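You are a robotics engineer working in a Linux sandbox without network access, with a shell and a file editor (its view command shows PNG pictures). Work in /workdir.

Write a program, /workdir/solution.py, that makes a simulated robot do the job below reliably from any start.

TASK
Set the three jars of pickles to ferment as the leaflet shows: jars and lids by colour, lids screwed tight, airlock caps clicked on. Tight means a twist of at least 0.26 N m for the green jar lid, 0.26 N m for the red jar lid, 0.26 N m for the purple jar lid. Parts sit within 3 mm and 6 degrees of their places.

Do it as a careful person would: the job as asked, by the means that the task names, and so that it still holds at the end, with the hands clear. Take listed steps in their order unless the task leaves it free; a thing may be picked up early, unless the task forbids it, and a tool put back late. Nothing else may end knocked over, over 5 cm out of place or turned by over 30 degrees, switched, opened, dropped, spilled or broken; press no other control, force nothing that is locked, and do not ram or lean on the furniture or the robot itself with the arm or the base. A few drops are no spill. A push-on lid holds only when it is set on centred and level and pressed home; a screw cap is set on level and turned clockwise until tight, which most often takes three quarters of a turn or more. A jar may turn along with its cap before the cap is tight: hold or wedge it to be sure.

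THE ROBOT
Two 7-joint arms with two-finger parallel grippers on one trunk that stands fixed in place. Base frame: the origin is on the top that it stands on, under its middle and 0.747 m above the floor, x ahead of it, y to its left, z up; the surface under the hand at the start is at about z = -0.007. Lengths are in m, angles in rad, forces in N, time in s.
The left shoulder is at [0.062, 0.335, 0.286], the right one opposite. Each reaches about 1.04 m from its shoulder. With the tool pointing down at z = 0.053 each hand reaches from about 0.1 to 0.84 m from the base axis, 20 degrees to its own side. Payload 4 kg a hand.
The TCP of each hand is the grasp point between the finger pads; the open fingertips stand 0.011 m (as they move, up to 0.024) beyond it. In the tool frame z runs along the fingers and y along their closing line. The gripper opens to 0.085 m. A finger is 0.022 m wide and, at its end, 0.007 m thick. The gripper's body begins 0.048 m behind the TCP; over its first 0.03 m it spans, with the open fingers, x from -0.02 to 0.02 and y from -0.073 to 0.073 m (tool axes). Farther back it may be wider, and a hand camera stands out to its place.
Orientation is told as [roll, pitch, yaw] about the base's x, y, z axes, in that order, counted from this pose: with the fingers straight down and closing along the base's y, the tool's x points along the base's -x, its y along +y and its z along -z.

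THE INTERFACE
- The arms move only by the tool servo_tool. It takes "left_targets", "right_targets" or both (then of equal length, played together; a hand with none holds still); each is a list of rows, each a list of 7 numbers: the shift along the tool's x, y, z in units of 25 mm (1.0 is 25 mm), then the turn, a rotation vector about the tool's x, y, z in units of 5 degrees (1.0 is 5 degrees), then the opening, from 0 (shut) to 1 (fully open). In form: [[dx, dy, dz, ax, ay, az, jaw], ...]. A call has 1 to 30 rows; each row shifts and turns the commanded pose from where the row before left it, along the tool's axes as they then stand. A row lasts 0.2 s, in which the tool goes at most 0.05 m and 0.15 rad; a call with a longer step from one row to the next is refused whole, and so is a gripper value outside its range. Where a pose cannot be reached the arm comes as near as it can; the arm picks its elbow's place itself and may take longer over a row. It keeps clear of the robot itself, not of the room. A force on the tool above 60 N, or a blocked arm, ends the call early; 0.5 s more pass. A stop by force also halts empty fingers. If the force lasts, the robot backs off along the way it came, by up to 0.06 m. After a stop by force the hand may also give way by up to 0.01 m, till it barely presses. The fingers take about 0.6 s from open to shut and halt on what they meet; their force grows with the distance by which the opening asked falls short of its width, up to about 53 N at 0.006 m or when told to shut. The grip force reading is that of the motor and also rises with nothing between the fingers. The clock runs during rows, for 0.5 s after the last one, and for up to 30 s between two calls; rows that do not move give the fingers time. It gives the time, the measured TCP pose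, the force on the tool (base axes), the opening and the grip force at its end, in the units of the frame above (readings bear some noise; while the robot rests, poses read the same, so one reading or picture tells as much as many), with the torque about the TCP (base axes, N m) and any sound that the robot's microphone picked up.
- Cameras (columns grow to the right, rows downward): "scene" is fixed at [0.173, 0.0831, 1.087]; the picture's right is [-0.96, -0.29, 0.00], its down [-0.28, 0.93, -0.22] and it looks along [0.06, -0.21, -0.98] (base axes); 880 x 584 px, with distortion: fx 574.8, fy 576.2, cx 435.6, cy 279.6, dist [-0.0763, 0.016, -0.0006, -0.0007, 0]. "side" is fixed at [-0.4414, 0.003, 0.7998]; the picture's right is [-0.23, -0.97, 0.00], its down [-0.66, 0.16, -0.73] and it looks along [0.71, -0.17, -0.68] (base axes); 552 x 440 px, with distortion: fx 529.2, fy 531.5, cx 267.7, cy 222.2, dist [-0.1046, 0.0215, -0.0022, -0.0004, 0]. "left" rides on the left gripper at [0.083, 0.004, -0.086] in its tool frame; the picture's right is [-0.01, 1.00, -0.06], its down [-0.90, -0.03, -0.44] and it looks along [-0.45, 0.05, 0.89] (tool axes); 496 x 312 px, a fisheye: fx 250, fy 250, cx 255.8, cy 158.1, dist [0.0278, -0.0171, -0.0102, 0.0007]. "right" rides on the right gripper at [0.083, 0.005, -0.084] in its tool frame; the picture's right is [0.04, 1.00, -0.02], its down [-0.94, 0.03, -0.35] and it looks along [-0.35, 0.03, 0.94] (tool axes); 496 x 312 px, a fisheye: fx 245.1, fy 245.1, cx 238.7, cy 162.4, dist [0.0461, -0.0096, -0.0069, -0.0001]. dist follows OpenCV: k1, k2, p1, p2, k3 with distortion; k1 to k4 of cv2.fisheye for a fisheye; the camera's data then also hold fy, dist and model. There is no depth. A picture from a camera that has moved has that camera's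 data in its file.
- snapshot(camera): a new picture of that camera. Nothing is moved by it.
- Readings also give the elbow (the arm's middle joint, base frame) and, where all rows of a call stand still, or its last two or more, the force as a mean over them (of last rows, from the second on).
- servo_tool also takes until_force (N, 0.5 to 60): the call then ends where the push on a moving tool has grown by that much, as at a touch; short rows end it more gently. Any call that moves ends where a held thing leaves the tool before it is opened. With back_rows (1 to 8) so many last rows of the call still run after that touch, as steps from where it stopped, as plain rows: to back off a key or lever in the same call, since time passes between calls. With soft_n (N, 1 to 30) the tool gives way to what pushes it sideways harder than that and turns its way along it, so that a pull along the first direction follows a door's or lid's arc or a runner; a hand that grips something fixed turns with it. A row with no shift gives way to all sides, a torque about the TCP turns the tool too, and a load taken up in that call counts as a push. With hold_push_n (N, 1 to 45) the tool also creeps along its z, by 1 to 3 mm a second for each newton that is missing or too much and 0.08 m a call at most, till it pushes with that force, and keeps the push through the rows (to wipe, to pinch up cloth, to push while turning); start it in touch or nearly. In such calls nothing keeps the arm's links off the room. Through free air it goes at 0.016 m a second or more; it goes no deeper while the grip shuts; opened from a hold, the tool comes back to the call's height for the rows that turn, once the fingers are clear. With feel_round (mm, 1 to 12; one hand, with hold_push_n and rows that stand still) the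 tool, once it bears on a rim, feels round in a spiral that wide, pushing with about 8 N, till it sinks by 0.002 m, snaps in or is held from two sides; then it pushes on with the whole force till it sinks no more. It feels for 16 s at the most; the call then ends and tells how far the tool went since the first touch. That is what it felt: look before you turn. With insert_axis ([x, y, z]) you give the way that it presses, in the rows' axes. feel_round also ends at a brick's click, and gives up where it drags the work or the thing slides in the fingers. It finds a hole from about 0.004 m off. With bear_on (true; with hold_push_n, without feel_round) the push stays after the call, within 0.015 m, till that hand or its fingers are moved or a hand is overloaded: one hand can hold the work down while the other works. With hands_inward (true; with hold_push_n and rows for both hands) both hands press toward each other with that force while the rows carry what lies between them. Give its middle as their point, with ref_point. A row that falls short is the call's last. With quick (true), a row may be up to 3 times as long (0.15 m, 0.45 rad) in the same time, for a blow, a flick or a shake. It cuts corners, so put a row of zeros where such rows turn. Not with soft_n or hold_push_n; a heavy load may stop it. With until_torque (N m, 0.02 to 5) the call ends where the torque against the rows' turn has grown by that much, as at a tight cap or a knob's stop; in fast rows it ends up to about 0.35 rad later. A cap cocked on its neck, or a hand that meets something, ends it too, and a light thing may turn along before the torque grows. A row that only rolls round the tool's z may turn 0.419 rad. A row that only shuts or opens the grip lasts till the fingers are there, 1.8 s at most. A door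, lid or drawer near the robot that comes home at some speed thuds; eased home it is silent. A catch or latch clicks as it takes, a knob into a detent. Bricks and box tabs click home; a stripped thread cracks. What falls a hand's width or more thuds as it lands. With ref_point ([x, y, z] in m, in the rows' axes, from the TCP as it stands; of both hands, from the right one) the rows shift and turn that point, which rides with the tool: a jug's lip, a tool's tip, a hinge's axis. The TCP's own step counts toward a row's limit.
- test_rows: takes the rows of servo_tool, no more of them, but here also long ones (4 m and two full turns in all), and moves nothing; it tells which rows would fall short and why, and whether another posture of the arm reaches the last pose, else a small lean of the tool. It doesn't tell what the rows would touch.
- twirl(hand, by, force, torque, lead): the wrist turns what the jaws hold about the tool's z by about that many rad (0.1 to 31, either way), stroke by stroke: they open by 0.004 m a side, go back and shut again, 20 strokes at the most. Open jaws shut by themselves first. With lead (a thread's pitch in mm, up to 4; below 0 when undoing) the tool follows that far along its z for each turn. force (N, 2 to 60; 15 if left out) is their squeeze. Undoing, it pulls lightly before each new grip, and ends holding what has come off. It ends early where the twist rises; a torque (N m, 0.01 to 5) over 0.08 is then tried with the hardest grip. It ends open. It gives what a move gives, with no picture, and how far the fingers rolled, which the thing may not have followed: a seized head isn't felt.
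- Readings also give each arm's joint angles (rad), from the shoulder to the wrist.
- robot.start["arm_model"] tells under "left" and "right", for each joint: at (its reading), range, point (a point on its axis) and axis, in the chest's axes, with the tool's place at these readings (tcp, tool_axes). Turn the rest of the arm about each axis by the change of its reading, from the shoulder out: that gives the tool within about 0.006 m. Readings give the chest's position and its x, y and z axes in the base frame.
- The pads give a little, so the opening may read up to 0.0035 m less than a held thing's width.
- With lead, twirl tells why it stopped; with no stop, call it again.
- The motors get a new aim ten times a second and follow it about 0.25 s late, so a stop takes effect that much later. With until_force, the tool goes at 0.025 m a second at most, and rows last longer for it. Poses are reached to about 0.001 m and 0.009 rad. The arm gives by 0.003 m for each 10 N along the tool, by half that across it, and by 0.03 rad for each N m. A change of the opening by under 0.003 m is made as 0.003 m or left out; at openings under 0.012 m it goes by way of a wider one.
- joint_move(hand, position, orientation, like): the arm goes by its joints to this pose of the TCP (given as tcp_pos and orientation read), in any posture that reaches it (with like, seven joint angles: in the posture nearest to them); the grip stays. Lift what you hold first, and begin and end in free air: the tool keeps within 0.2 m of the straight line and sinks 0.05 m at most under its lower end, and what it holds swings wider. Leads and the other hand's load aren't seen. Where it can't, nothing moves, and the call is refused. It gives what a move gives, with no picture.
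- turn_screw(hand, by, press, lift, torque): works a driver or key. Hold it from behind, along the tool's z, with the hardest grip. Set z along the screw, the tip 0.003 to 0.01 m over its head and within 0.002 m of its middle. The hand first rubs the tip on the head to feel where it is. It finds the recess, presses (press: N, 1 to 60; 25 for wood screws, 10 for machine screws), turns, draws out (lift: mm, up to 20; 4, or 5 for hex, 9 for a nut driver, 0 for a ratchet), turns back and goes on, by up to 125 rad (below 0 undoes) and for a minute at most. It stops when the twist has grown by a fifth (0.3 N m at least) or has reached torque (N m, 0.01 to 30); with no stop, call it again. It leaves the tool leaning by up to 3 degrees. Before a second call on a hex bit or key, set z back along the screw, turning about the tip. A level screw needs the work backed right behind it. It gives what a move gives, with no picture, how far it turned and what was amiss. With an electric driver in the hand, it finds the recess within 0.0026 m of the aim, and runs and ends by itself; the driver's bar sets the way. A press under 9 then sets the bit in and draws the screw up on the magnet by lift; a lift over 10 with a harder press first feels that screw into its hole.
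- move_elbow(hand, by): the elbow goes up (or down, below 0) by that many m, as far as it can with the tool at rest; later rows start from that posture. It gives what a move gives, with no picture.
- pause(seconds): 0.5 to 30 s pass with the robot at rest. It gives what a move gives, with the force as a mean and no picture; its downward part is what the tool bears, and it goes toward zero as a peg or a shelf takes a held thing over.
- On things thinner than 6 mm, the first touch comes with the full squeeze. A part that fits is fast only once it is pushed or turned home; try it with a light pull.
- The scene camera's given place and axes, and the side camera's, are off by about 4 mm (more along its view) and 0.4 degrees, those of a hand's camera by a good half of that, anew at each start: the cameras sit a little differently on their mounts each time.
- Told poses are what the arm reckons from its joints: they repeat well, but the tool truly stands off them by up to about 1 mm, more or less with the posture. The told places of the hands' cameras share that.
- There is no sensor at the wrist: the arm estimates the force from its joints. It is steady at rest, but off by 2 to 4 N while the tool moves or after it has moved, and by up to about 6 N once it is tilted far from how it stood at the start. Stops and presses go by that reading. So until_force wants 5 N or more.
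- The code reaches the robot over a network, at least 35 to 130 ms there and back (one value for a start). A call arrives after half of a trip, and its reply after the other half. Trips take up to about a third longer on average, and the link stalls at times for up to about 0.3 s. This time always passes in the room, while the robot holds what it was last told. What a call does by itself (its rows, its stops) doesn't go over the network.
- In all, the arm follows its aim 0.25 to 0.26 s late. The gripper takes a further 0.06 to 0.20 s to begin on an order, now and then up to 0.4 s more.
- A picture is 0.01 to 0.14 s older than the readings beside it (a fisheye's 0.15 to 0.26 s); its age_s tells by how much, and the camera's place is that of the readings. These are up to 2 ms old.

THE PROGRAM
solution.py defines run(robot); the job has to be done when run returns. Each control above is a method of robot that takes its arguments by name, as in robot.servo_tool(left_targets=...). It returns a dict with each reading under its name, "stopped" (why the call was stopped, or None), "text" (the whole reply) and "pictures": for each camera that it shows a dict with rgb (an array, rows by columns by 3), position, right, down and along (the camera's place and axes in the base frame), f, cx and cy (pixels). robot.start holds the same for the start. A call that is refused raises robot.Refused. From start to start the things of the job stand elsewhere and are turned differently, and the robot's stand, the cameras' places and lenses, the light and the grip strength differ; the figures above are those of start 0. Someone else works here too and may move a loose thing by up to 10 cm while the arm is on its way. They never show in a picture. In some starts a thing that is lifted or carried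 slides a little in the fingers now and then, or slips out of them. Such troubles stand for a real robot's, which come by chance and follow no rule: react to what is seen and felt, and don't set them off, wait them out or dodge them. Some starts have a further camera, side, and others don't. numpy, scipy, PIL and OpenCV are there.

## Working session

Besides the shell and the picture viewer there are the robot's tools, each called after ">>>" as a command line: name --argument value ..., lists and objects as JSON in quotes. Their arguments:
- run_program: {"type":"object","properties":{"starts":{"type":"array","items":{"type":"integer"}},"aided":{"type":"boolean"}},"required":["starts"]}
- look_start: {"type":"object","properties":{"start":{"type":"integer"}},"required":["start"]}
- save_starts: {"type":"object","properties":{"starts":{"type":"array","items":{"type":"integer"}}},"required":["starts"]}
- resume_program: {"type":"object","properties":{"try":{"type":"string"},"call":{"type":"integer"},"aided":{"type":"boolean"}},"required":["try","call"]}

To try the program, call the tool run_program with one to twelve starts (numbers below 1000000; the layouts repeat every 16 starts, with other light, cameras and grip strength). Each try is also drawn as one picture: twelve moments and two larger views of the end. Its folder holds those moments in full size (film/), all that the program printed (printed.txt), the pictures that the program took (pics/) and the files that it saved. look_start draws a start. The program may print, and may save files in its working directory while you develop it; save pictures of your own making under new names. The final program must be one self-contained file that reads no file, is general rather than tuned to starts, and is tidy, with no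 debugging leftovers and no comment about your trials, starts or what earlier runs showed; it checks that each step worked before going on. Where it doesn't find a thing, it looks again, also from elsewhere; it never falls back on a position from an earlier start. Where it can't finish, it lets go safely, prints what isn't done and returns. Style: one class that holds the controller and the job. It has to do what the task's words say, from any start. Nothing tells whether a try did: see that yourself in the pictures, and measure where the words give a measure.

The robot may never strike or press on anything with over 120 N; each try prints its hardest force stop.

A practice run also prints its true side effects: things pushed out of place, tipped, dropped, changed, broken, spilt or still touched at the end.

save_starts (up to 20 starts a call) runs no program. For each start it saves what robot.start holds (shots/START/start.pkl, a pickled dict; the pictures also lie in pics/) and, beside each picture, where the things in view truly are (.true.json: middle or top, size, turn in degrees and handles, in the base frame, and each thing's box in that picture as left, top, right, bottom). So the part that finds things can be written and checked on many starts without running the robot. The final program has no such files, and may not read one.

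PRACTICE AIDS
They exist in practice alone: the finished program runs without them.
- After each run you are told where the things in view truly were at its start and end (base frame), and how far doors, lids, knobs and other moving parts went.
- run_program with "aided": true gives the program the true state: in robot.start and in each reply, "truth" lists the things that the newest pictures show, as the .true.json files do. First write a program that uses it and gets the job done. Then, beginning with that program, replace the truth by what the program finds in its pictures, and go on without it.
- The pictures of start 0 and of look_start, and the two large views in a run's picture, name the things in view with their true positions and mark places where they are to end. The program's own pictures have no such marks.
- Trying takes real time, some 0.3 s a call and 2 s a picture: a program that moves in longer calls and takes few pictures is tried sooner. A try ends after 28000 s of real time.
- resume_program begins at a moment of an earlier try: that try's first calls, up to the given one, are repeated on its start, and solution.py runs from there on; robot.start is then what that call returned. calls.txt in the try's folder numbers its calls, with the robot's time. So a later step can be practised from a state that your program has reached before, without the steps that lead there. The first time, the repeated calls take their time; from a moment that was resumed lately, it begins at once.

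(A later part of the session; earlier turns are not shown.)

>>> run_program --starts '[0,8]' --aided true

```text
start 0: the program ran to its end; ended at 1037 s after 640 calls; force stops 0; side effects: none; picture: runs/008_start0/film.png
truly, at the start (base frame, m): cucumber pickle jar middle [0.113, -0.121, 0.049], turned 129.0 degrees; pickle press middle [0.412, -0.052, 0.007], turned -110.0 degrees; airlock middle [0.5, -0.365, 0.028], turned -67.0 degrees; pepper pickle jar middle [0.072, 0.146, 0.049], turned 14.0 degrees; pickle press middle [0.266, -0.176, 0.007], turned -33.0 degrees; airlock middle [0.547, -0.408, 0.028], turned 99.0 degrees; cabbage pickle jar middle [0.253, 0.053, 0.049], turned -90.0 degrees; pickle press middle [0.436, -0.303, 0.007], turned -44.0 degrees; airlock middle [0.511, -0.508, 0.021], turned 173.0 degrees; green jar lid middle [0.252, -0.29, 0.008], turned 140.0 degrees; airlock cap middle [0.539, -0.219, -0.001], turned -54.0 degrees; red jar lid middle [0.333, -0.362, 0.008], turned -57.0 degrees; airlock cap middle [0.6, -0.295, -0.001], turned 142.0 degrees; purple jar lid middle [0.411, -0.451, 0.008], turned 48.0 degrees; airlock cap middle [0.665, -0.325, -0.001], turned -158.0 degrees; airlock stand middle [0.547, -0.408, 0.003], turned -43.0 degrees
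truly, at the end (base frame, m): cucumber pickle jar middle [0.306, -0.056, 0.057], turned 128.0 degrees; pickle press middle [0.369, -0.135, 0.095], turned 125.0 degrees; airlock middle [0.369, -0.135, 0.141], turned -66.0 degrees; pepper pickle jar middle [0.369, -0.135, 0.057], turned -54.0 degrees; pickle press middle [0.305, -0.056, 0.095], turned 127.0 degrees; airlock middle [0.433, -0.215, 0.141], turned 98.0 degrees; cabbage pickle jar middle [0.433, -0.215, 0.057], turned -54.0 degrees; pickle press middle [0.433, -0.215, 0.095], turned -54.0 degrees; airlock middle [0.306, -0.056, 0.141], turned -80.0 degrees; green jar lid middle [0.306, -0.056, 0.112], turned -20.0 degrees; airlock cap middle [0.369, -0.135, 0.167], turned -23.0 degrees; red jar lid middle [0.369, -0.135, 0.112], turned -143.0 degrees; airlock cap middle [0.306, -0.056, 0.167], turned 142.0 degrees; purple jar lid middle [0.433, -0.215, 0.112], turned 98.0 degrees; airlock cap middle [0.433, -0.215, 0.167], turned -112.0 degrees
jar for the red jar: the jar is not where it was
parts [5, 5, 5] calls 640 pics 139 cpu 18

start 8: the program ran to its end; ended at 1231 s after 755 calls; force stops 0; side effects: none; picture: runs/008_start8/film.png
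truly, at the start (base frame, m): cucumber pickle jar middle [0.47, 0.118, 0.043], turned -30.0 degrees; pickle press middle [0.559, -0.47, 0.005], turned -136.0 degrees; airlock middle [0.598, -0.272, 0.005], turned -42.0 degrees; pepper pickle jar middle [0.268, -0.188, 0.043], turned 31.0 degrees; pickle press middle [0.142, -0.056, 0.005], turned -134.0 degrees; airlock middle [0.536, -0.405, 0.005], turned 145.0 degrees; cabbage pickle jar middle [0.078, 0.07, 0.043], turned 59.0 degrees; pickle press middle [0.397, -0.437, 0.005], turned -166.0 degrees; airlock middle [0.7, -0.459, 0.005], turned -129.0 degrees; green jar lid middle [0.402, -0.277, 0.005], turned -20.0 degrees; airlock cap middle [0.636, -0.234, -0.003], turned 157.0 degrees; red jar lid middle [0.493, -0.374, 0.005], turned -14.0 degrees; airlock cap middle [0.721, -0.353, -0.003], turned -10.0 degrees; purple jar lid middle [0.275, -0.301, 0.005], turned -146.0 degrees; airlock cap middle [0.739, -0.498, -0.003], turned 135.0 degrees
truly, at the end (base frame, m): cucumber pickle jar middle [0.35, -0.09, 0.051], turned -42.0 degrees; pickle press middle [0.419, -0.154, 0.086], turned -50.0 degrees; airlock middle [0.598, -0.272, 0.005], turned -42.0 degrees; pepper pickle jar middle [0.42, -0.154, 0.051], turned -43.0 degrees; pickle press middle [0.489, -0.215, 0.086], turned 136.0 degrees; airlock middle [0.35, -0.09, 0.129], turned 177.0 degrees; cabbage pickle jar middle [0.49, -0.216, 0.051], turned -44.0 degrees; pickle press middle [0.35, -0.089, 0.086], turned -40.0 degrees; airlock middle [0.7, -0.459, 0.005], turned -129.0 degrees; green jar lid middle [0.35, -0.09, 0.102], turned -132.0 degrees; airlock cap middle [0.636, -0.234, -0.003], turned 157.0 degrees; red jar lid middle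 [0.42, -0.154, 0.102], turned 136.0 degrees; airlock cap middle [0.35, -0.09, 0.153], turned 21.0 degrees; purple jar lid middle [0.49, -0.216, 0.102], turned -59.0 degrees; airlock cap middle [0.739, -0.498, -0.003], turned 135.0 degrees
airlock for the red jar: no hand can take it
airlock for the red jar: no hand can take it
airlock for the red jar: no hand can take it
airlock for the red jar: no hand can take it
airlock for the red jar: no hand can take it
airlock for the purple jar: no hand can take it
airlock for the purple jar: no hand can take it
airlock for the purple jar: no hand can take it
airlock for the purple jar: no hand can take it
airlock for the purple jar: no hand can take it
parts [5, 3, 3] calls 755 pics 181 cpu 32
```

```bash
cd /workdir; ls -la runs/008_start0 | head -20; grep -v "joint\|found" runs/008_start0/trace.txt | cut -c1-200 | head -110
```

```text
total 37040
drwxr-xr-x 4 agent agent     4096 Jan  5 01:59 .
drwxr-xr-x 9 agent agent     4096 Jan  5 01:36 ..
-rw-r--r-- 1 agent agent    13601 Jan  1  1970 calls.txt
drwxr-xr-x 2 agent agent     4096 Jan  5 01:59 film
-rw-r--r-- 1 agent agent  1579575 Jan  1  1970 film.png
-rw-r--r-- 1 agent agent 36178765 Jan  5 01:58 log.pkl
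drwxr-xr-x 2 agent agent    12288 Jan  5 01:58 pics
-rw-r--r-- 1 agent agent       91 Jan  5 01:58 printed.txt
-rw-r--r-- 1 agent agent    66980 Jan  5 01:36 solution.py
-rw-r--r-- 1 agent agent    51881 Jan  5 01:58 trace.txt
  7 t7.3 servo l [345.4  89.6 310.4] F [ 0.8 -0.9 -1.8] w85.1
  8 t9.5 servo r [ 342.1 -439.1  280.1] F [ 1.3 -0.9 -0.7] w85.1
  14 t20.0 servo l [136.2 305.  415.8] F [-0.6 -1.2 -1.1] w85.1
    measure_crate 0 [4, 5, 6, 7] crate [ 368.8 -135.    12.5] tilt[0. 0.] yaw-51.8 sc1.007 su0.98 se0.90 moved [-11.1  -1.1   0.9] mount [-4.4  1.3 -0.  -2.8 -3.4 -0.3]
  28 t58.7 servo l [ 396.4 -124.3  161.8] F [-0.3  0.3 -0.6] w0.0
  30 t71.6 servo l [305.1 -53.4  48.6] F [-1.   0.2  0.6] w0.0
  31 t75.0 servo l [304.8 -53.9  25.4] F [-0.1 -0.3  1.2] w0.0 until_force=5 stopped in row 13 (left hand): the force on the tool changed by as much as was asked
  32 t76.0 servo l [304.9 -54.   25.4] F [-0.2  0.2  3.2] w0.0
  33 t77.7 servo l [306.  -54.1 168.5] F [ 0.7 -0.7 -0.8] w0.0
  34 t79.3 servo l [306.  -54.1 168.3] F [ 0.7 -0.5 -0.7] w85.1
    measure_crate 1 [4, 5, 6, 7] crate [ 368.7 -135.     9.6] tilt[0. 0.] yaw-51.8 sc1.019 su0.98 se0.90 moved [-0.1 -0.   0. ] mount [-3.7  1.3  0.1 -2.8 -3.5 -0.2]
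  46 t95.6 servo r [ 136.3 -304.9  415.6] F [ 2.1 -1.3 -0.8] w85.1
    measure_crate 2 [11, 12, 13, 14] crate [ 368.6 -134.6    6.7] tilt[0. 0.] yaw-52.2 sc1.008 su0.97 se0.93 moved [-0.1  0.4 -2.8] mount [ 2.3 -0.1 -0.  -2.  -1.  -0.1]
  59 t121.1 servo r [ 377.8 -150.9  160. ] F [ 1.  -1.  -2.2] w0.0
  61 t127.4 servo r [ 431.8 -215.8   42.7] F [ 0.2 -0.8  0.8] w0.0
  62 t130.4 servo r [ 432.2 -215.7   25.2] F [-0.8 -1.1  0.7] w0.0 until_force=5 stopped in row 12 (right hand): the force on the tool changed by as much as was asked
  63 t131.4 servo r [ 432.2 -215.7   25.2] F [-1.1 -1.3  2.6] w0.0
  64 t133.1 servo r [ 430.5 -216.   163.3] F [ 0.5 -1.8 -1. ] w0.0
  65 t134.7 servo r [ 430.6 -216.   163.2] F [ 0.1 -1.8 -0.6] w85.1
    measure_crate 3 [11, 12, 13, 14] crate [ 368.6 -134.5    9.1] tilt[0. 0.] yaw-52.2 sc1.001 su0.97 se0.93 moved [-0.  0.  0.] mount [ 1.9 -0.1 -0.8 -2.1 -1.1  0.1]
PICK jar green [ 113.  -121.    -7.4] left [0. 0.] cost0.5 direct
  85 t165.0 servo l [136.6 304.8 415.4] F [ 0.7 -0.7  0.4] w70.1
  90 t172.1 servo l [ 112.5 -120.6  142.8] F [ 0.6 -0.8 -0.5] w70.1
    measure 5 [20, 21] jar [ 112.5 -121.    48.5] tilt[0. 0.] yaw129.5 sc1.016 su0.96 se0.84 | err[-0.5  0.  -0.5] tilt0 yaw129.0 moved [-0.5  0.   0.6]
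  93 t174.2 servo l [ 112.8 -120.7  133. ] F [ 0.3 -0.4  0. ] w70.1
  94 t175.9 servo l [ 112.8 -121.   106.5] F [0.7 0.4 2.1] w70.1 until_force=7
  95 t177.8 servo l [ 112.9 -121.   106.4] F [ 0.6 -1.4  0.3] w52.0
    measure_held 6 [22] jar [ 112.8 -121.1   49.4] tilt[-0.1 -0.1] yaw128.9 sc1.016 su0.93 se0.60 | err[-0.2 -0.1  0.4] tilt0 yaw129.0 moved [ 0.1 -0.4  0. ]
  98 t179.8 servo l [ 113.  -120.7  109. ] F [ 0.6 -1.5 -9. ] w52.0
  99 t180.9 servo l [ 112.2 -120.3  148.9] F [-1.  -0.9 -8.9] w52.0
    measure_held 7 [23] jar [ 112.6 -120.7   92. ] tilt[-0.3 -0.2] yaw128.7 sc1.016 su0.97 se0.58 | err[-0.4  0.3  1. ] tilt0 yaw129.0 moved [0.1 0.  0.1]
    measure_held 8 [24] jar [261.    0.8 177.4] tilt[ 0.1 -0.1] yaw128.2 sc1.016 su0.90 se0.78 | err[-0.   0.8  1.4] tilt0 yaw129.0 moved [0.  0.3 0.1]
    measure 9 [24] crate [ 370.2 -136.8    9.2] tilt[0. 0.] yaw-52.0 sc1.013 su1.00 se0.35 moved [ 1.6 -2.2  0. ]
  106 t188.0 servo l [307.2 -56.5 234.1] F [ 0.4  1.2 -9.1] w52.0
  107 t190.0 servo l [307.3 -56.  144.6] F [ 0.9 -0.9 -8.4] w52.0
    measure_held 10 [25] jar [306.9 -56.5  88.3] tilt[ 0.1 -0. ] yaw127.8 sc1.016 su0.89 se0.79 | err[-0.1  0.5  1.3] tilt0 yaw128.0 moved [ 0.  -0.4  0. ]
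  110 t192.0 servo l [307.  -54.9 142.3] F [ 0.  -1.1 -8.7] w52.0
  111 t195.2 servo l [306.4 -55.4 114.9] F [-0.4  0.3 -8.5] w52.0 until_force=8 stopped in row 13 (left hand): the force on the tool changed by as much as was asked
    short 0.7 of 24.5
  112 t196.4 servo l [307.4 -55.7 115.2] F [ 0.6  0.2 -0.6] w65.6
  113 t197.6 servo l [307.3 -55.7 152.7] F [-0.6  0.2 -0.8] w65.6
    measure 11 [26] jar [305.5 -55.7  57.2] tilt[-0. -0.] yaw128.6 sc1.015 su0.97 se1.00 | err[-0.5  0.3  0.2] tilt0 yaw128.0 moved [-0.6  0.3  0. ]
PICK jar red [ 72.  146.   -7.4] right [0. 0.] cost0.5 direct
  118 t205.4 servo r [ 139.  -316.4  416.1] F [ 1.7 -1.8 -0.2] w70.1
  123 t216.7 servo r [ 72.4 146.6 143. ] F [-1.2 -1.5 -0.7] w70.1
    measure 12 [27, 28] jar [ 64.4 150.2  47.9] tilt[0. 0.] yaw11.0 sc1.003 su0.10 se1.00 | err[ 30.4 -37.8  -1.1] tilt0 yaw10.0 moved [-7.6  4.2  0. ]
!! jar for the red jar: the jar is not where it was
  126 t218.8 servo r [ 71.8 146.1 153. ] F [ 0.8 -1.5 -2.3] w70.1
  127 t220.1 servo r [ 72.  146.  152.9] F [ 0.8 -1.5 -2.3] w85.1
  146 t246.6 servo l [136.3 305.  415.3] F [ 1.2 -0.1  0.2] w85.1
PICK jar red [ 34.  188.   -7.3] right [ 0. -5.] cost0.9 direct
  159 t265.3 servo r [ 138.7 -316.5  415.5] F [ 2.1 -0.5 -0.6] w70.1
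  164 t272.9 servo r [ 29.7 187.  143.1] F [ 0.2 -0.6 -0.8] w70.1
    measure 14 [37, 38] jar [ 34.  187.8  47.9] tilt[0. 0.] yaw10.1 sc0.997 su0.96 se1.00 | err[-0.  -0.2 -1.1] tilt0 yaw10.0 moved [-0.  -0.2 -0. ]
  167 t275.0 servo r [ 31.3 186.8 133.1] F [-0.1 -1.8 -0.1] w70.1
  168 t276.6 servo r [ 33.2 188.  106.3] F [0.6 0.3 0.7] w70.1 until_force=7
  169 t278.0 servo r [ 33.2 188.  106.6] F [ 0.6 -0.7  0.9] w52.0
    measure_held 15 [39] jar [ 34.1 188.4  47.7] tilt[-0.2  0.1] yaw10.0 sc0.997 su0.94 se0.80 | err[ 0.1  0.4 -1.3] tilt0 yaw10.0 moved [0.2 0.  0. ]
  172 t280.1 servo r [ 32.6 187.  108.7] F [ 0.1 -0.1 -9.2] w52.0
  173 t281.1 servo r [ 29.4 186.5 148.9] F [  1.3   1.  -10.3] w52.0
    measure_held 16 [40] jar [ 30.5 186.9  90.2] tilt[-0.2  0.1] yaw10.0 sc0.997 su0.93 se0.80 | err[ 0.5 -0.1 -0.8] tilt0 yaw10.0 moved [ 0.3 -0.1  0. ]
    measure_held 17 [41] jar [ 412.9 -190.7  116.1] tilt[ 0.4 -0. ] yaw-52.1 sc0.997 su0.86 se0.81 | err[-0.1 -0.7 -0.9] tilt0 yaw-52.0 moved [-0.1  0.1 -0. ]
    measure 18 [41] crate [ 369.2 -134.5    9.2] tilt[0. 0.] yaw-52.1 sc1.002 su0.98 se0.31 moved [-1.   2.2 -0. ]
  182 t294.5 servo r [ 368.2 -134.4  175.3] F [  1.2  -1.2 -10. ] w52.0
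  183 t295.5 servo r [ 368.8 -133.7  145.4] F [ 0.5 -0.1 -8.4] w52.0
    measure_held 19 [42] jar [ 368.8 -134.6   86.6] tilt[0.4 0. ] yaw-52.1 sc0.997 su0.87 se0.80 | err[-0.2 -0.6 -0.4] tilt0 yaw-52.0 moved [-0.2 -0.1 -0. ]
  186 t297.6 servo r [ 368.4 -134.1  143.3] F [ 0.4 -0.1 -8.3] w52.0
  187 t300.7 servo r [ 369.  -134.4  114.7] F [ 0.8  0.2 -9.9] w52.0 until_force=8 stopped in row 12 (right hand): the force on the tool changed by as much as was asked
    short -0.4 of 24.5
  188 t302.1 servo r [ 369.1 -134.4  114.7] F [-0.2 -0.6 -0.7] w65.6
  189 t303.4 servo r [ 366.8 -131.4  151.9] F [ 0.6 -1.8 -1.6] w65.6
    measure 20 [43] jar [ 369.6 -135.    56. ] tilt[0.3 0.1] yaw-52.4 sc0.999 su0.85 se1.00 | err[-0.4 -1.  -1. ] tilt0 yaw-52.0 moved [ 0.4  0.2 -0. ]
PICK jar purple [253.   53.   -7.3] right [180.   0.] cost0.1 direct
  192 t307.0 servo r [ 366.7 -131.5  151.5] F [ 0.6 -1.8 -1.6] w70.7
  197 t322.8 servo r [253.1  53.2 143.4] F [ 0.4 -2.3 -2. ] w70.7
    measure 21 [44, 45] jar [252.5  53.7  47.9] tilt[0. 0.] yaw-89.8 sc0.996 su0.95 se1.00 | err[-0.5  0.7 -1.1] tilt0 yaw-90.0 moved [-0.5  0.7 -0. ]
  200 t324.9 servo r [252.3  52.9 133. ] F [0.4 0.  1.2] w70.7
  201 t326.6 servo r [252.6  53.8 105.4] F [0.4 0.1 1.3] w70.7 until_force=7
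  202 t328.7 servo r [252.6  53.7 105.5] F [ 1.6 -0.3 -0.9] w52.0
    measure_held 22 [46] jar [252.4  53.6  47.7] tilt[0. 0.] yaw-89.6 sc0.996 su0.95 se0.81 | err[-0.6  0.6 -1.3] tilt0 yaw-90.0 moved [-0.2 -0.1 -0. ]
  205 t330.8 servo r [252.2  52.9 108.1] F [  0.9  -0.1 -11.9] w52.0
  206 t331.8 servo r [252.6  53.7 149.4] F [  0.2  -0.3 -12.4] w52.0
    measure_held 23 [47] jar [252.2  53.5  91.3] tilt[0.1 0.1] yaw-89.6 sc0.996 su0.93 se0.80 | err[-0.8  0.5 -0.7] tilt0 yaw-90.0 moved [-0.2  0.2  0. ]
    measure_held 24 [48] jar [ 388.1 -158.4  191.1] tilt[ 0.2 -0.2] yaw-51.8 sc0.996 su0.90 se0.82 | err[-0.9  0.6 -0.9] tilt0 yaw-52.0 moved [-0.   0.2  0. ]
    measure 25 [48] crate [ 369.2 -134.5    9.2] tilt[0. 0.] yaw-52.3 sc0.998 su0.89 se0.35 moved [ 0.1 -0.  -0. ]
  213 t342.5 servo r [ 432.1 -215.6  249.4] F [-0.2 -0.7 -9.5] w52.0
  214 t344.5 servo r [ 431.9 -215.8  144.8] F [ 1.9 -0.6 -8.5] w52.0
    measure_held 26 [49] jar [ 431.7 -216.1   86.6] tilt[0.2 0. ] yaw-52.4 sc0.996 su0.91 se0.81 | err[-0.3 -0.1 -0.4] tilt0 yaw-52.0 moved [ 0.1 -0.2 -0. ]
  217 t346.6 servo r [ 431.9 -215.1  143. ] F [ 0.7 -2.  -9.6] w52.0
  218 t349.6 servo r [ 432.  -215.4  113.7] F [ 0.9 -0.4 -7.9] w52.0 until_force=8 stopped in row 12 (right hand): the force on the tool changed by as much as was asked
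    short -0.4 of 24.5
  219 t350.8 servo r [ 432.2 -215.4  113.8] F [ 0.7 -1.2 -1.3] w65.6
  220 t352.1 servo r [ 431.8 -215.1  151.7] F [ 1.5 -0.8 -2.4] w65.6
    measure 27 [50] jar [ 432.1 -215.6   56. ] tilt[ 0.2 -0. ] yaw-51.8 sc0.997 su0.86 se1.00 | err[-0.9  0.4 -1. ] tilt0 yaw-52.0 moved [ 0.4  0.2 -0. ]
PICK press None [ 266.  -176.    -7.3] left [0. 0.] cost0.5 direct
  225 t359.7 servo l [136.3 305.6 415.4] F [ 0.6 -1.1  0. ] w23.7
  231 t374.5 servo l [ 265.5 -175.5   87.5] F [ 0.2 -0.4 -0.4] w23.7
    measure 28 [51, 52] press [ 265.8 -175.3    8.4] tilt[0. 0.] yaw-33.1 sc1.024 su0.91 se1.00 | err[-0.2  0.7  1.4] tilt0 yaw-33.0 moved [-0.2  0.7  1.8]
  234 t376.7 servo l [ 265.9 -175.7   77.3] F [1.7 0.  1.1] w23.7
  235 t379.2 servo l [ 265.7 -175.3   29.4] F [-0.8  1.1 -0.4] w23.7 until_force=7
  236 t380.7 servo l [ 265.7 -175.1   29.2] F [-0.5  1.1 -0.1] w6.1
    measure_held 29 [53] press [ 267.2 -175.9    9.2] tilt[-0.  0.] yaw-33.3 sc1.024 su0.84 se0.46 | err[ 1.2 -0.9  2.2] tilt0 yaw-33.0 moved [ 1.3 -0.7  0.4]
  239 t382.7 servo l [ 265.7 -175.2   35.5] F [ 0.1 -0.4 -1.8] w6.1
  240 t384.0 servo l [ 265.6 -175.1   94.1] F [ 1.3 -1.5 -0.4] w6.1
    measure_held 30 [54] press [ 266.3 -175.7   74. ] tilt[-0.   0.1] yaw-33.2 sc1.024 su0.67 se0.49 | err[ 0.3 -0.7  2. ] tilt0 yaw-33.0 moved [-0.6  0.3  0. ]
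    measure_held 31 [55] press [261.5  -1.8 155.9] tilt[0.2 0.2] yaw128.1 sc1.024 su0.74 se0.47 | err[-0.5  0.2  1.9] tilt0 yaw128.0 moved [-0.3 -0.3  0.1]
    measure 32 [55] jar [306.3 -56.7  57.2] tilt[-0. -0.] yaw128.6 sc1.011 su1.00 se1.00 | err[ 0.3 -0.7  0.2] tilt0 yaw128.0 moved [ 0.7 -1.   0. ]
  247 t397.6 servo l [307.5 -57.1 175.7] F [-0.4 -0.5  1.2] w6.1
  248 t398.6 servo l [307.3 -57.  152.4] F [-0.9 -0.1  0.8] w6.1
    measure_held 33 [56] press [306.6 -56.2 132.9] tilt[-0.2 -0. ] yaw127.4 sc1.024 su0.56 se0.47 | err[-0.4 -0.2  1.9] tilt0 yaw127.0 moved [0.1 0.3 0.1]
```

```bash
cd /workdir && ls && wc -l src/*.py dev.py && cat src/a_head.py src/b_view.py
```

```text
base.py
base2.py
build.sh
c0.pkl
cal0.pkl
cam.py
crates.pkl
dev.py
dv.py
e1.py
e2.py
e3.py
ed.py
fake.py
kin.py
m1.py
m2.py
meas.py
mk.sh
mont.py
o1
o2
pics
runs
shots
sol.py
solution.py
src
start0
t1.py
t2.py
t3.py
t4.py
tr.py
v
   82 src/a_head.py
   89 src/b_view.py
  218 src/c_outline.py
   95 src/d_find.py
  156 src/e_arm.py
  130 src/f_plan.py
  490 src/g_job.py
   71 dev.py
 1331 total
"""Sets three jars of pickles to ferment: jars, presses, lids, airlocks and caps, in that order."""
import itertools
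from types import SimpleNamespace as Record

import cv2
import numpy as np
from scipy.sparse.csgraph import dijkstra
from scipy.spatial.transform import Rotation

X, Y, Z = np.eye(3)
MM = 1e-3
TOOL_DOWN = np.diag([-1.0, 1.0, -1.0])
FULL_OPEN = 0.085
COLOURS = ("green", "red", "purple")

# Shapes of the kit in mm; one common scale is measured on the crate at each start.
CRATE = Record(pitch=102.0, pocket=36.3, length=150.7, width=48.7, top=33.0, floor=8.5, label=30.35, label_edge=40.7)
STAND = Record(length=92.0, width=22.5, top=19.3, lift=6.0)
LEAFLET = Record(length=210.0, lean=151.0, top=265.0, depth=190.0)
JAR = Record(half=35.0, corner=8.0, shoulder=88.0, radius=26.0, bore=23.4, top=110.4, filling=79.5,
             label=20.7, label_low=42.0, label_high=65.0)
PRESS = Record(radius=21.1, disc=4.8, top=27.8, tab=10.0, thick=3.0, ring=15.83, hole=2.35)
LID = Record(radius=29.7, skirt=18.0, top=28.7, grommet=10.7, hole=5.3, rests=9.0, tight=14.3)
AIRLOCK = Record(radius=14.35, stem=14.3, stem_radius=4.6, top=56.3)
CAP = Record(radius=17.3, crown=16.3, top=11.2, seat=8.0)


# ---------------------------------------------------------------- geometry

def turn(vector):
    """Rotation matrices of rotation vectors."""
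    vector = np.asarray(vector, float)
    return Rotation.from_rotvec(vector.reshape(-1, 3)).as_matrix().reshape(vector.shape + (3,))


def about(axis, angle):
    return turn(np.multiply.outer(angle, axis))


def rotvec(matrix):
    return Rotation.from_matrix(matrix).as_rotvec()


def flipped(matrix):
    return np.swapaxes(matrix, -1, -2)


def length(vector):
    return np.linalg.norm(vector, axis=-1)


def unit(vector):
    return vector / (length(vector)[..., None] + 1e-12)


def heading(vector):
    return np.arctan2(vector[..., 1], vector[..., 0])


def wrap(angle, period=2 * np.pi):
    return (angle + period / 2) % period - period / 2


def ticks(reach, step):
    return np.arange(-round(reach / step), round(reach / step) + 1) * step


def grid(*axes):
    return np.stack(np.meshgrid(*axes, indexing="ij"), -1).reshape(-1, len(axes))


def level_shifts(along, across, step):
    return grid(ticks(along, step), ticks(across, step), [0.0])


def changed(record, **fields):
    return Record(**{**vars(record), **fields})



def among(thing, things):
    return any(thing is other for other in things)

# ---------------------------------------------------------------- pictures

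TO_TONE = np.array([[0.33, 0.707, 0.408], [0.34, -0.707, 0.408], [0.33, 0.0, -0.816]], np.float32)


def make_view(picture):
    """A picture as log brightness and two log colour ratios, with its camera."""
    u, _, v = np.linalg.svd(np.column_stack([picture["right"], picture["down"], picture["along"]]))
    rgb = cv2.GaussianBlur(np.asarray(picture["rgb"], np.float32), (0, 0), 0.7)
    view = Record(p=np.array(picture["position"], float), R=u @ v, tone=np.log(rgb + 14) @ TO_TONE,
                  f=np.array([picture["f"], picture.get("fy", picture["f"])]),
                  centre=np.array([picture["cx"], picture["cy"]]), fisheye=picture.get("model") == "fisheye",
                  dist=np.array(picture.get("dist", np.zeros(5)), float), free=np.ones(rgb.shape[:2], np.float32))
    if view.fisheye:
        view.free[length(np.indices(view.free.shape).T[..., ::-1] - view.centre).T > 1.08 * view.f[0]] = 0
    return view


def project(view, points):
    x, y, z = np.moveaxis((points - view.p) @ view.R, -1, 0)
    k = view.dist
    if view.fisheye:
        r = np.hypot(x, y) + 1e-12
        angle = np.arctan2(r, z)
        a2 = np.minimum(angle * angle, 1.7)
        gain = angle * (1 + a2 * (k[0] + a2 * (k[1] + a2 * (k[2] + a2 * k[3])))) / r
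        flat = x * gain, y * gain
    else:
        z = np.maximum(z, 0.02)
        x, y = x / z, y / z
        r2 = np.minimum(x * x + y * y, 2.0)
        gain = 1 + r2 * (k[0] + r2 * (k[1] + r2 * k[4]))
        flat = (x * gain + 2 * k[2] * x * y + k[3] * (r2 + 2 * x * x),
                y * gain + 2 * k[3] * x * y + k[2] * (r2 + 2 * y * y))
    return np.stack(flat, -1) * view.f + view.centre


def sample(image, pixels, border=cv2.BORDER_REPLICATE):
    """Interpolated values of an image at any array of pixel places."""
    flat = np.clip(pixels, -9, 4000).reshape(-1, 2).astype(np.float32)
    block = np.pad(flat, ((0, -len(flat) % 512), (0, 0))).reshape(-1, 512, 2)
    values = cv2.remap(image, block, None, cv2.INTER_LINEAR, borderMode=border)
    return values.reshape((-1,) + image.shape[2:])[:len(flat)].reshape(pixels.shape[:-1] + image.shape[2:])


def in_sight(view, pixels):
    return sample(view.free, pixels, cv2.BORDER_CONSTANT) > 0.99


def hide(view, points):
    """Marks what lies behind the hull of these points as unseen."""
    hull = cv2.convexHull(np.clip(project(view, points), -4000, 4000).round().astype(np.int32))
    cv2.fillConvexPoly(view.free, hull, 0.0)
    cv2.polylines(view.free, [hull], True, 0.0, 4)


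def hide_balls(view, centres, radii):
    ring = circle(1.0, 0.0, 10)[:, :3]
    for centre, radius in zip(centres, radii):
        sight = centre - view.p
        if sight @ view.R[:, 2] > 0.2 * length(sight) and length(sight) > 1.5 * radius:
            across = unit(np.cross(view.R[:, 1], sight))
            hide(view, centre + 1.05 * radius * ring @ [across, unit(np.cross(sight, across)), ANY])


def masked(view, solids):
    """A copy of the view in which these solids, and what lies behind them, count as unseen."""
    view = changed(view, free=view.free.copy())
    for body in solids:
        foot, top = np.split(skin(body), 2)
        rings = foot + np.linspace(0, 1, 2 + int(body.half[2] / 0.03))[:, None, None] * (top - foot)
        for points in map(np.vstack, zip(rings, rings[1:])):
            ahead = unit(points - view.p) @ view.R[:, 2] > 0.2
            if ahead.any():
                hide(view, points[ahead])
    return view


def level_plane(centre, reach, step, yaw=0.0):
    """A square grid of points on the level plane through centre."""
    return centre + level_shifts(reach, reach, step).reshape(len(ticks(reach, step)), -1, 3) @ about(Z, yaw).T


def table_tone(view):
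    pixels = project(view, level_plane(np.array([0.35, -0.1, 0.0]), 0.36, 0.012))
    seen = in_sight(view, pixels)
    return np.median(sample(view.tone, pixels)[seen] if seen.sum() > 100 else view.tone[view.free > 0], axis=0)
```

```bash
cd /workdir && cat src/c_outline.py src/d_find.py
```

```text
# ---------------------------------------------------------------- outlines
# An outline has one row for each point: its place (mm), the edge's direction, and how the tone is
# to rise from the edge's right to its left as seen (zeros where any change will do).

ANY, BRIGHT, DARK, WOOD = np.zeros(3), X, -X, np.array([0, 0.65, 0.75])
HUES = {"green": np.array([0, -0.84, 0.54]), "red": np.array([0, 0.88, 0.47]),
        "purple": np.array([0, 0.55, -0.83]), "yellow": np.array([0, 0.3, 0.95])}


def line(a, b, count=8, step=ANY, margin=0.1):
    a, b = np.array(a, float), np.array(b, float)
    points = a + np.linspace(margin, 1 - margin, count)[:, None] * (b - a)
    return np.hstack([points, np.tile(np.r_[unit(b - a), step], (count, 1))])


def frame(x, y, z, count=8, step=ANY, shift=0.0):
    corners = [(shift - x, -y, z), (shift + x, -y, z), (shift + x, y, z), (shift - x, y, z)]
    return np.vstack([line(corners[i - 1], corners[i], count, step) for i in range(4)])


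def circle(radius, z, count=40, step=ANY):
    angle = np.arange(count) * 2 * np.pi / count
    c, s = np.cos(angle), np.sin(angle)
    return np.c_[radius * c, radius * s, np.full(count, z), -s, c, 0 * c, np.tile(step, (count, 1))]


def drum(radius, low, high, eye, step, count=40):
    """The silhouette of an upright cylinder."""
    top, foot = circle(radius, high, count, step), circle(radius, low, count, step)
    facing = top[:, :2] @ eye[:2] > radius ** 2
    top[facing, 6:] *= -1
    foot[~facing, 6:] *= -1
    rows = [top[facing != (eye[2] > high)], foot[facing != (eye[2] < low)]]
    if facing.any():
        for sense, ends in ((1, (low, high)), (-1, (high, low))):
            rim = about(Z, heading(eye) + sense * np.arccos(radius / length(eye[:2]))) @ X * radius
            dots = int(count * (high - low) / (6 * radius) * length(unit(eye)[:2]))
            rows.append(line(rim + ends[0] * Z, rim + ends[1] * Z, dots, step))
    return np.vstack(rows)


def crate_outline(thing, eye):
    c = CRATE
    rim = frame(c.length, c.width, c.top, 16)
    rows = [rim[np.cross(rim[:, 3:6], eye - rim[:, :3])[:, 2] > -10]]
    for x in (-c.pitch, 0.0, c.pitch):
        rows.append(frame(c.pocket, c.pocket, c.top, 10, DARK, x))
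        rows.append(line((x - c.label, -c.label_edge, c.top), (x + c.label, -c.label_edge, c.top)))
        rows += [line((x + end, -c.label_edge, c.top), (x + end, -c.width, c.top), 3, margin=0.3)
                 for end in (-c.label, c.label)]
    return np.vstack(rows)


def stand_outline(thing, eye):
    top, foot = (frame(STAND.length, STAND.width, z, 14, WOOD) for z in (STAND.top, 0.0))
    facing = np.cross(top[:, 3:6], eye - top[:, :3])[:, 2] < 0
    return np.vstack([top[~facing], foot[facing]])


def leaflet_outline(thing, eye):
    s = LEAFLET
    corners = [(-s.length, 0, 0), (s.length, 0, 0), (s.length, s.lean, s.top), (-s.length, s.lean, s.top)]
    return np.vstack([line(corners[i - 1], corners[i], 14, BRIGHT, 0.04) for i in range(4)])


def jar_labels(eye):
    """The turns that lead to those faces of a jar whose labels show."""
    faces = about(Z, np.arange(4) * np.pi / 2)
    return [face for face in faces if unit(eye @ face - [JAR.half, 0, JAR.label_low])[0] > 0.15]


def jar_outline(thing, eye):
    j = JAR
    rows = [circle(j.radius, j.top, 40, BRIGHT), circle(j.bore, j.top, 40, DARK)]
    for face in jar_labels(eye):
        corners = [face @ (j.half, y, z) for y, z in ((-j.label, j.label_low), (j.label, j.label_low),
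                                                       (j.label, j.label_high), (-j.label, j.label_high))]
        step = 0.6 * DARK + 0.7 * HUES.get(thing.colour, ANY)
        rows += [line(corners[i - 1], corners[i], (4, 14)[i % 2], step) for i in range(4)]
    return np.vstack(rows)


def press_outline(thing, eye):
    p = PRESS
    rows = [circle(p.radius, p.disc, 40, BRIGHT)]
    for centre in circle(p.ring, 0.0, 10)[:, :3]:
        rows.append(circle(p.hole, p.disc, 6, DARK) + np.r_[centre, np.zeros(6)])
    rows = np.vstack(rows)
    sight = rows[:, None, :3] + unit(eye - rows[:, None, :3]) * np.arange(0, 50, 2.0)[:, None]
    behind_tab = (np.abs(sight) < [p.tab + 1, p.thick + 1, p.top + 1]).all(-1).any(-1)
    return np.vstack([rows[~behind_tab], frame(p.tab, p.thick, p.top, 8, BRIGHT)])


def lid_outline(thing, eye):
    return np.vstack([drum(LID.radius, 0.0, LID.skirt, eye, HUES[thing.colour], 48),
                      drum(LID.grommet, LID.skirt, LID.top, eye, 0.6 * (DARK - HUES[thing.colour]), 32)])


def airlock_outline(thing, eye):
    a = AIRLOCK
    body, top = drum(a.radius, a.stem, a.top, eye, BRIGHT), circle(a.radius, a.top, 40, BRIGHT)
    if eye[2] > a.top + 0.7 * length(eye[:2]):
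        return np.vstack([body, top])
    return np.vstack([body, drum(a.stem_radius, 0.0, a.stem, eye, BRIGHT, 16)])


def cap_outline(thing, eye):
    return drum(CAP.radius, 0.0, CAP.top, eye, HUES["yellow"], 48)


OUTLINES = {"crate": crate_outline, "stand": stand_outline, "leaflet": leaflet_outline, "jar": jar_outline,
            "press": press_outline, "lid": lid_outline, "airlock": airlock_outline, "cap": cap_outline}


def outline(thing, view):
    """The edges of a thing that this camera can see, in the thing's own axes."""
    return OUTLINES[thing.kind](thing, (view.p - thing.p) @ thing.R / (thing.scale * MM))


def placed(thing, points):
    return thing.p + (np.asarray(points, float) * thing.scale * MM) @ thing.R.T


def edge_frames(view, points, directions):
    """Pixel places of edge points, with the unit steps along the edge and to its left."""
    pixels = project(view, points)
    along = unit(project(view, points + 1e-4 * directions) - pixels)
    return pixels, along, along[..., ::-1] * [1, -1]


def edge_strength(rise, steps):
    return np.where(steps.any(-1), (rise * steps).sum(-1), length(rise * [0.7, 1, 1]))


def search(views, thing, shifts, yaws=(0.0,), blur=0.0, contrast=0.12):
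    """Of all these shifts (own axes) and level turns of a thing, the one whose outline meets the most edges."""
    shift, yaw = grid(np.arange(len(shifts)), np.arange(len(yaws))).T
    places, axes = (thing.p + shifts @ thing.R.T)[shift], (about(Z, np.array(yaws)) @ thing.R)[yaw]
    scores = np.zeros(len(places))
    for view in views:
        rows = outline(thing, view)
        rows = rows[::1 + len(rows) // 120]
        for part in np.array_split(np.arange(len(places)), 1 + len(places) // 1000):
            points = places[part, None] + rows[:, :3] * thing.scale * MM @ flipped(axes[part])
            pixels, _, left = edge_frames(view, points, rows[:, 3:6] @ flipped(axes[part]))
            left *= np.maximum(1.2, blur * view.f[0] / length(points - view.p))[..., None]
            rise = sample(view.tone, pixels + left) - sample(view.tone, pixels - left)
            met = np.tanh(edge_strength(rise, rows[:, 6:]) / contrast)
            scores[part] += np.where(in_sight(view, pixels), met, 0.2).mean(1) / len(views)
    best = scores.argmax()
    return changed(thing, p=places[best], R=axes[best], score=scores[best])


def nearest_edges(view, thing, rows, width):
    """For each outline point the strongest edge within width pixels across it, and its weight."""
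    pixels, along, left = edge_frames(view, placed(thing, rows[:, :3]), rows[:, 3:6] @ thing.R.T)
    offsets = np.arange(-width - 1, width + 1.1, 0.25)
    across = pixels[:, None] + offsets[:, None] * left[:, None]
    profile = sum(sample(view.tone, across + k * along[:, None]) for k in (-1, 0, 1)) / 3
    strength = edge_strength(profile[:, 8:] - profile[:, :-8], rows[:, None, 6:])
    offsets = offsets[4:-4]
    peaks = (strength[:, 1:-1] >= strength[:, 2:]) & (strength[:, 1:-1] > strength[:, :-2])
    rated = np.where(peaks, strength[:, 1:-1], 0) * (1 - 0.4 * (offsets[1:-1] / width) ** 2)
    near = np.abs(offsets - offsets[1 + rated.argmax(1), None]) < 1.1
    height = np.take_along_axis(strength, 1 + rated.argmax(1)[:, None], 1)
    mass = near * np.maximum(strength - 0.8 * height, 0) + 1e-9
    offset = (mass * offsets).sum(1) / mass.sum(1)
    seen = in_sight(view, pixels - 2 * left) & in_sight(view, pixels + 2 * left)
    weight = np.clip((rated.max(1) - 0.012) / 0.04, 0, 1) * seen
    return Record(rows=rows, pixels=pixels + offset[:, None] * left, left=left, weight=weight, seen=seen)


def remounted(view, mount):
    """A hand camera's view with its place and axes put right by mount (tool axes)."""
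    if not mount.any():
        return view
    return changed(view, p=view.p + view.tool_R @ mount[:3], R=turn(view.tool_R @ mount[3:]) @ view.R)


def nudged(thing, step):
    return changed(thing, p=thing.p + thing.R @ step[:3], R=thing.R @ turn(step[3:6]), scale=thing.scale + step[6])


def fit(views, thing, slack, mount_slack=(0.0,) * 6, fixed=(), widths=(5, 3, 2, 2)):
    """Moves a thing's outline onto the edges in the views.

    slack bounds the shift, turn (own axes) and scale of the thing, mount_slack the error of the
    camera's mount; fixed lists (view, thing) pairs whose pose is known. The result tells in
    support how much of the outline met an edge, and in seen how much of it was in sight.
    """
    slack = np.r_[slack, mount_slack]
    loose = np.flatnonzero(slack)
    state = np.zeros(13)

    def pairs(at):
        moved = nudged(thing, at)
        return [(remounted(v, at[7:]), t) for v, t in [(v, moved) for v in views] + list(fixed)]

    def misses(at):
        return np.concatenate([((project(v, placed(t, e.rows[:, :3])) - e.pixels) * e.left).sum(1)
                               for (v, t), e in zip(pairs(at), edges)])

    for width in widths:
        edges = [nearest_edges(v, t, outline(t, v), width) for v, t in pairs(state)]
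        found = np.concatenate([e.weight for e in edges])
        miss = misses(state)
        slope = np.column_stack([(misses(state + 1e-5 * np.eye(13)[i]) - miss) / 1e-5 for i in loose])
        for spread in (width / 2, width / 3, width / 4):
            weighted = slope.T * (found / (1 + (miss / spread) ** 2))
            prior = slack[loose] ** -2.0
            step = -np.linalg.solve(weighted @ slope + np.diag(prior), weighted @ miss + prior * state[loose])
            state[loose] += step
            miss = miss + slope @ step
    seen = np.concatenate([e.seen for e in edges[:len(views)]])
    met = (found * np.clip(2 - np.abs(miss) / 0.7, 0, 1))[:len(seen)]
    return changed(nudged(thing, state), mount=state[7:], support=met.sum() / max(seen.sum(), 1), seen=seen.mean())


# ---------------------------------------------------------------- finding things

def wooden_blocks(view, shape, scale, table):
    """Places where a long wooden block of this shape may stand, best first."""
    step, found = 0.004, []
    grey = table_tone(view)
    long, wide = (round(half * scale * MM / step) for half in (shape.length, shape.width))
    for yaw in np.radians(np.arange(0, 180, 5)):
        plane = level_plane(np.array([0.5, -0.15, table + 0.7 * shape.top * MM]), 0.56, step, yaw)
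        pixels = project(view, plane)
        seen = in_sight(view, pixels)
        warm = np.clip((sample(view.tone, pixels) - grey) @ WOOD / 0.22, 0, 1)
        warm = np.where(seen, warm, 0.45).astype(np.float32)
        inside = cv2.blur(warm, (2 * wide - 1, 2 * long - 1))
        side, end = cv2.blur(warm, (3, 2 * long - 1)), cv2.blur(warm, (2 * wide - 1, 3))
        score = (inside - 0.7 * np.maximum(np.roll(side, wide + 3, 1), np.roll(side, -wide - 3, 1))
                 - 0.15 * (np.roll(end, long + 3, 0) + np.roll(end, -long - 3, 0)))
        at = np.unravel_index(score.argmax(), score.shape)
        found.append(Record(p=np.r_[plane[at][:2], table], R=about(Z, yaw), scale=scale, score=score[at]))
    return sorted(found, key=lambda block: -block.score)


def label_colours(view, crate):
    """The colours of the crate's three labels along its length, and how plainly they show."""
    c = CRATE

    def tones(centres, half):
        points = grid(centres, np.linspace(-half, half, 7), [c.top])
        points = np.c_[points[:, 0] + points[:, 1], np.full(len(points), -(c.label_edge + c.width) / 2), points[:, 2]]
        return np.median(sample(view.tone, project(view, placed(crate, points))).reshape(-1, 7, 3), axis=1)

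    labels = tones([-c.pitch, 0, c.pitch], 0.7 * c.label)
    labels -= labels.mean(0)
    return max((min(tone @ HUES[colour] for tone, colour in zip(labels, order)), order)
               for order in itertools.permutations(COLOURS))


def best(things):
    return max(things, key=lambda thing: thing.score)


def find_crate(view):
    crate = changed(wooden_blocks(view, CRATE, 0.96, -0.005)[0], kind="crate")
    crate = search([view], crate, level_shifts(0.06, 0.012, 0.003), np.radians(ticks(6, 1.5)), 0.003)
    crate = best(search([view], changed(crate, scale=scale), level_shifts(0.008, 0.004, 0.002), np.radians(ticks(2, 1)))
                 for scale in np.arange(0.84, 1.1, 0.03))
    crate = max((changed(crate, R=about(Z, flip) @ crate.R) for flip in (0.0, np.pi)),
                key=lambda one: label_colours(view, one))
    crate = fit([view], crate, [0.003, 0.003, 0, 0, 0, 0.02, 0.02], widths=(2, 1.5, 1.5))
    plain, colours = label_colours(view, crate)
    return changed(crate, colours=colours, score=crate.support ** 2 * crate.seen * min(plain / 0.15, 1))


def find_leaflet(views, crate):
    """The leaflet's board, looked for behind the crate."""
    board = Record(kind="leaflet", p=crate.p + 0.18 * crate.R[:, 1], R=crate.R, scale=1.0)
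    shifts = grid(ticks(0.33, 0.03), ticks(0.12, 0.015), [0.0])
    rough = [search(views, changed(board, R=about(Z, yaw) @ board.R), shifts, blur=0.018)
             for yaw in np.radians(ticks(33, 3))]
    board = best(search(views, changed(board, scale=scale), level_shifts(0.032, 0.016, 0.008),
                        np.radians(ticks(3, 1.5)), 0.009)
                 for board in sorted(rough, key=lambda one: -one.score)[:6] for scale in np.arange(0.88, 1.13, 0.04))
    return fit(views, board, [0.005, 0.005, 0, 0, 0, 0.02, 0.02], widths=(5, 4, 3))


def measure_crate(views, crate, height_known=False):
    """The crate's pose and scale, and the camera's mount, from one hand's views all round it."""
    apparent = [search([view], crate, level_shifts(0.024, 0.024, 0.002), np.radians(ticks(2, 1)), 0.002) for view in views]
    weights = np.repeat([max(one.score, 0.01) ** 3 for one in apparent], 2)[:, None]
    effect = np.vstack([np.c_[np.eye(2), -view.tool_R[:2, :2]] for view in views]) * weights
    shifts = np.concatenate([(one.p - crate.p)[:2] for one in apparent]) * weights[:, 0]
    guess = np.linalg.solve(effect.T @ effect + np.diag([0, 0, 0.01, 0.01]), effect.T @ shifts)
    mount = np.r_[guess[2:], np.zeros(4)]
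    crate = changed(crate, p=crate.p + np.r_[guess[:2], 0], R=best(apparent).R)
    crate = fit([remounted(view, mount) for view in views], crate, [0.01, 0.01, 0 if height_known else 0.01, 0, 0, 0.02, 0.03],
                [0.003, 0.003, 0.004 if height_known else 0.001, 0.005, 0.005, 0.005], widths=(5, 4, 3, 2, 2))
    return changed(crate, mount=crate.mount + mount)


def measure(views, thing, reach):
    """A thing's pose in close views, looked for within reach of where it is taken to be."""
    turns = thing.kind in ("jar", "press", "crate")
    if upright(thing):
        found = search(views, thing, level_shifts(reach, reach, MM), np.radians(ticks(1500 * reach * turns, 3)))
        found = fit(views, found, [0.003, 0.003, 0.0005, 0, 0, 0.05 * turns, 0.02], widths=(3, 2, 2))
    else:
        shifts = level_shifts(reach, reach, MM) @ thing.R
        found = search(views, thing, shifts, np.radians(ticks(12, 3)))
        found = fit(views, found, [0.0005, 0.003, 0.003, 0.05, 0, 0, 0.02], widths=(3, 2, 2))
    return changed(found, scale=thing.scale, apparent=found.scale)


def measure_held(view, thing):
    return fit([view], thing, [0.001, 0.001, 0.0005, 0.01, 0.01, 0.03 * (thing.kind in ("jar", "press")), 0.02])
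```

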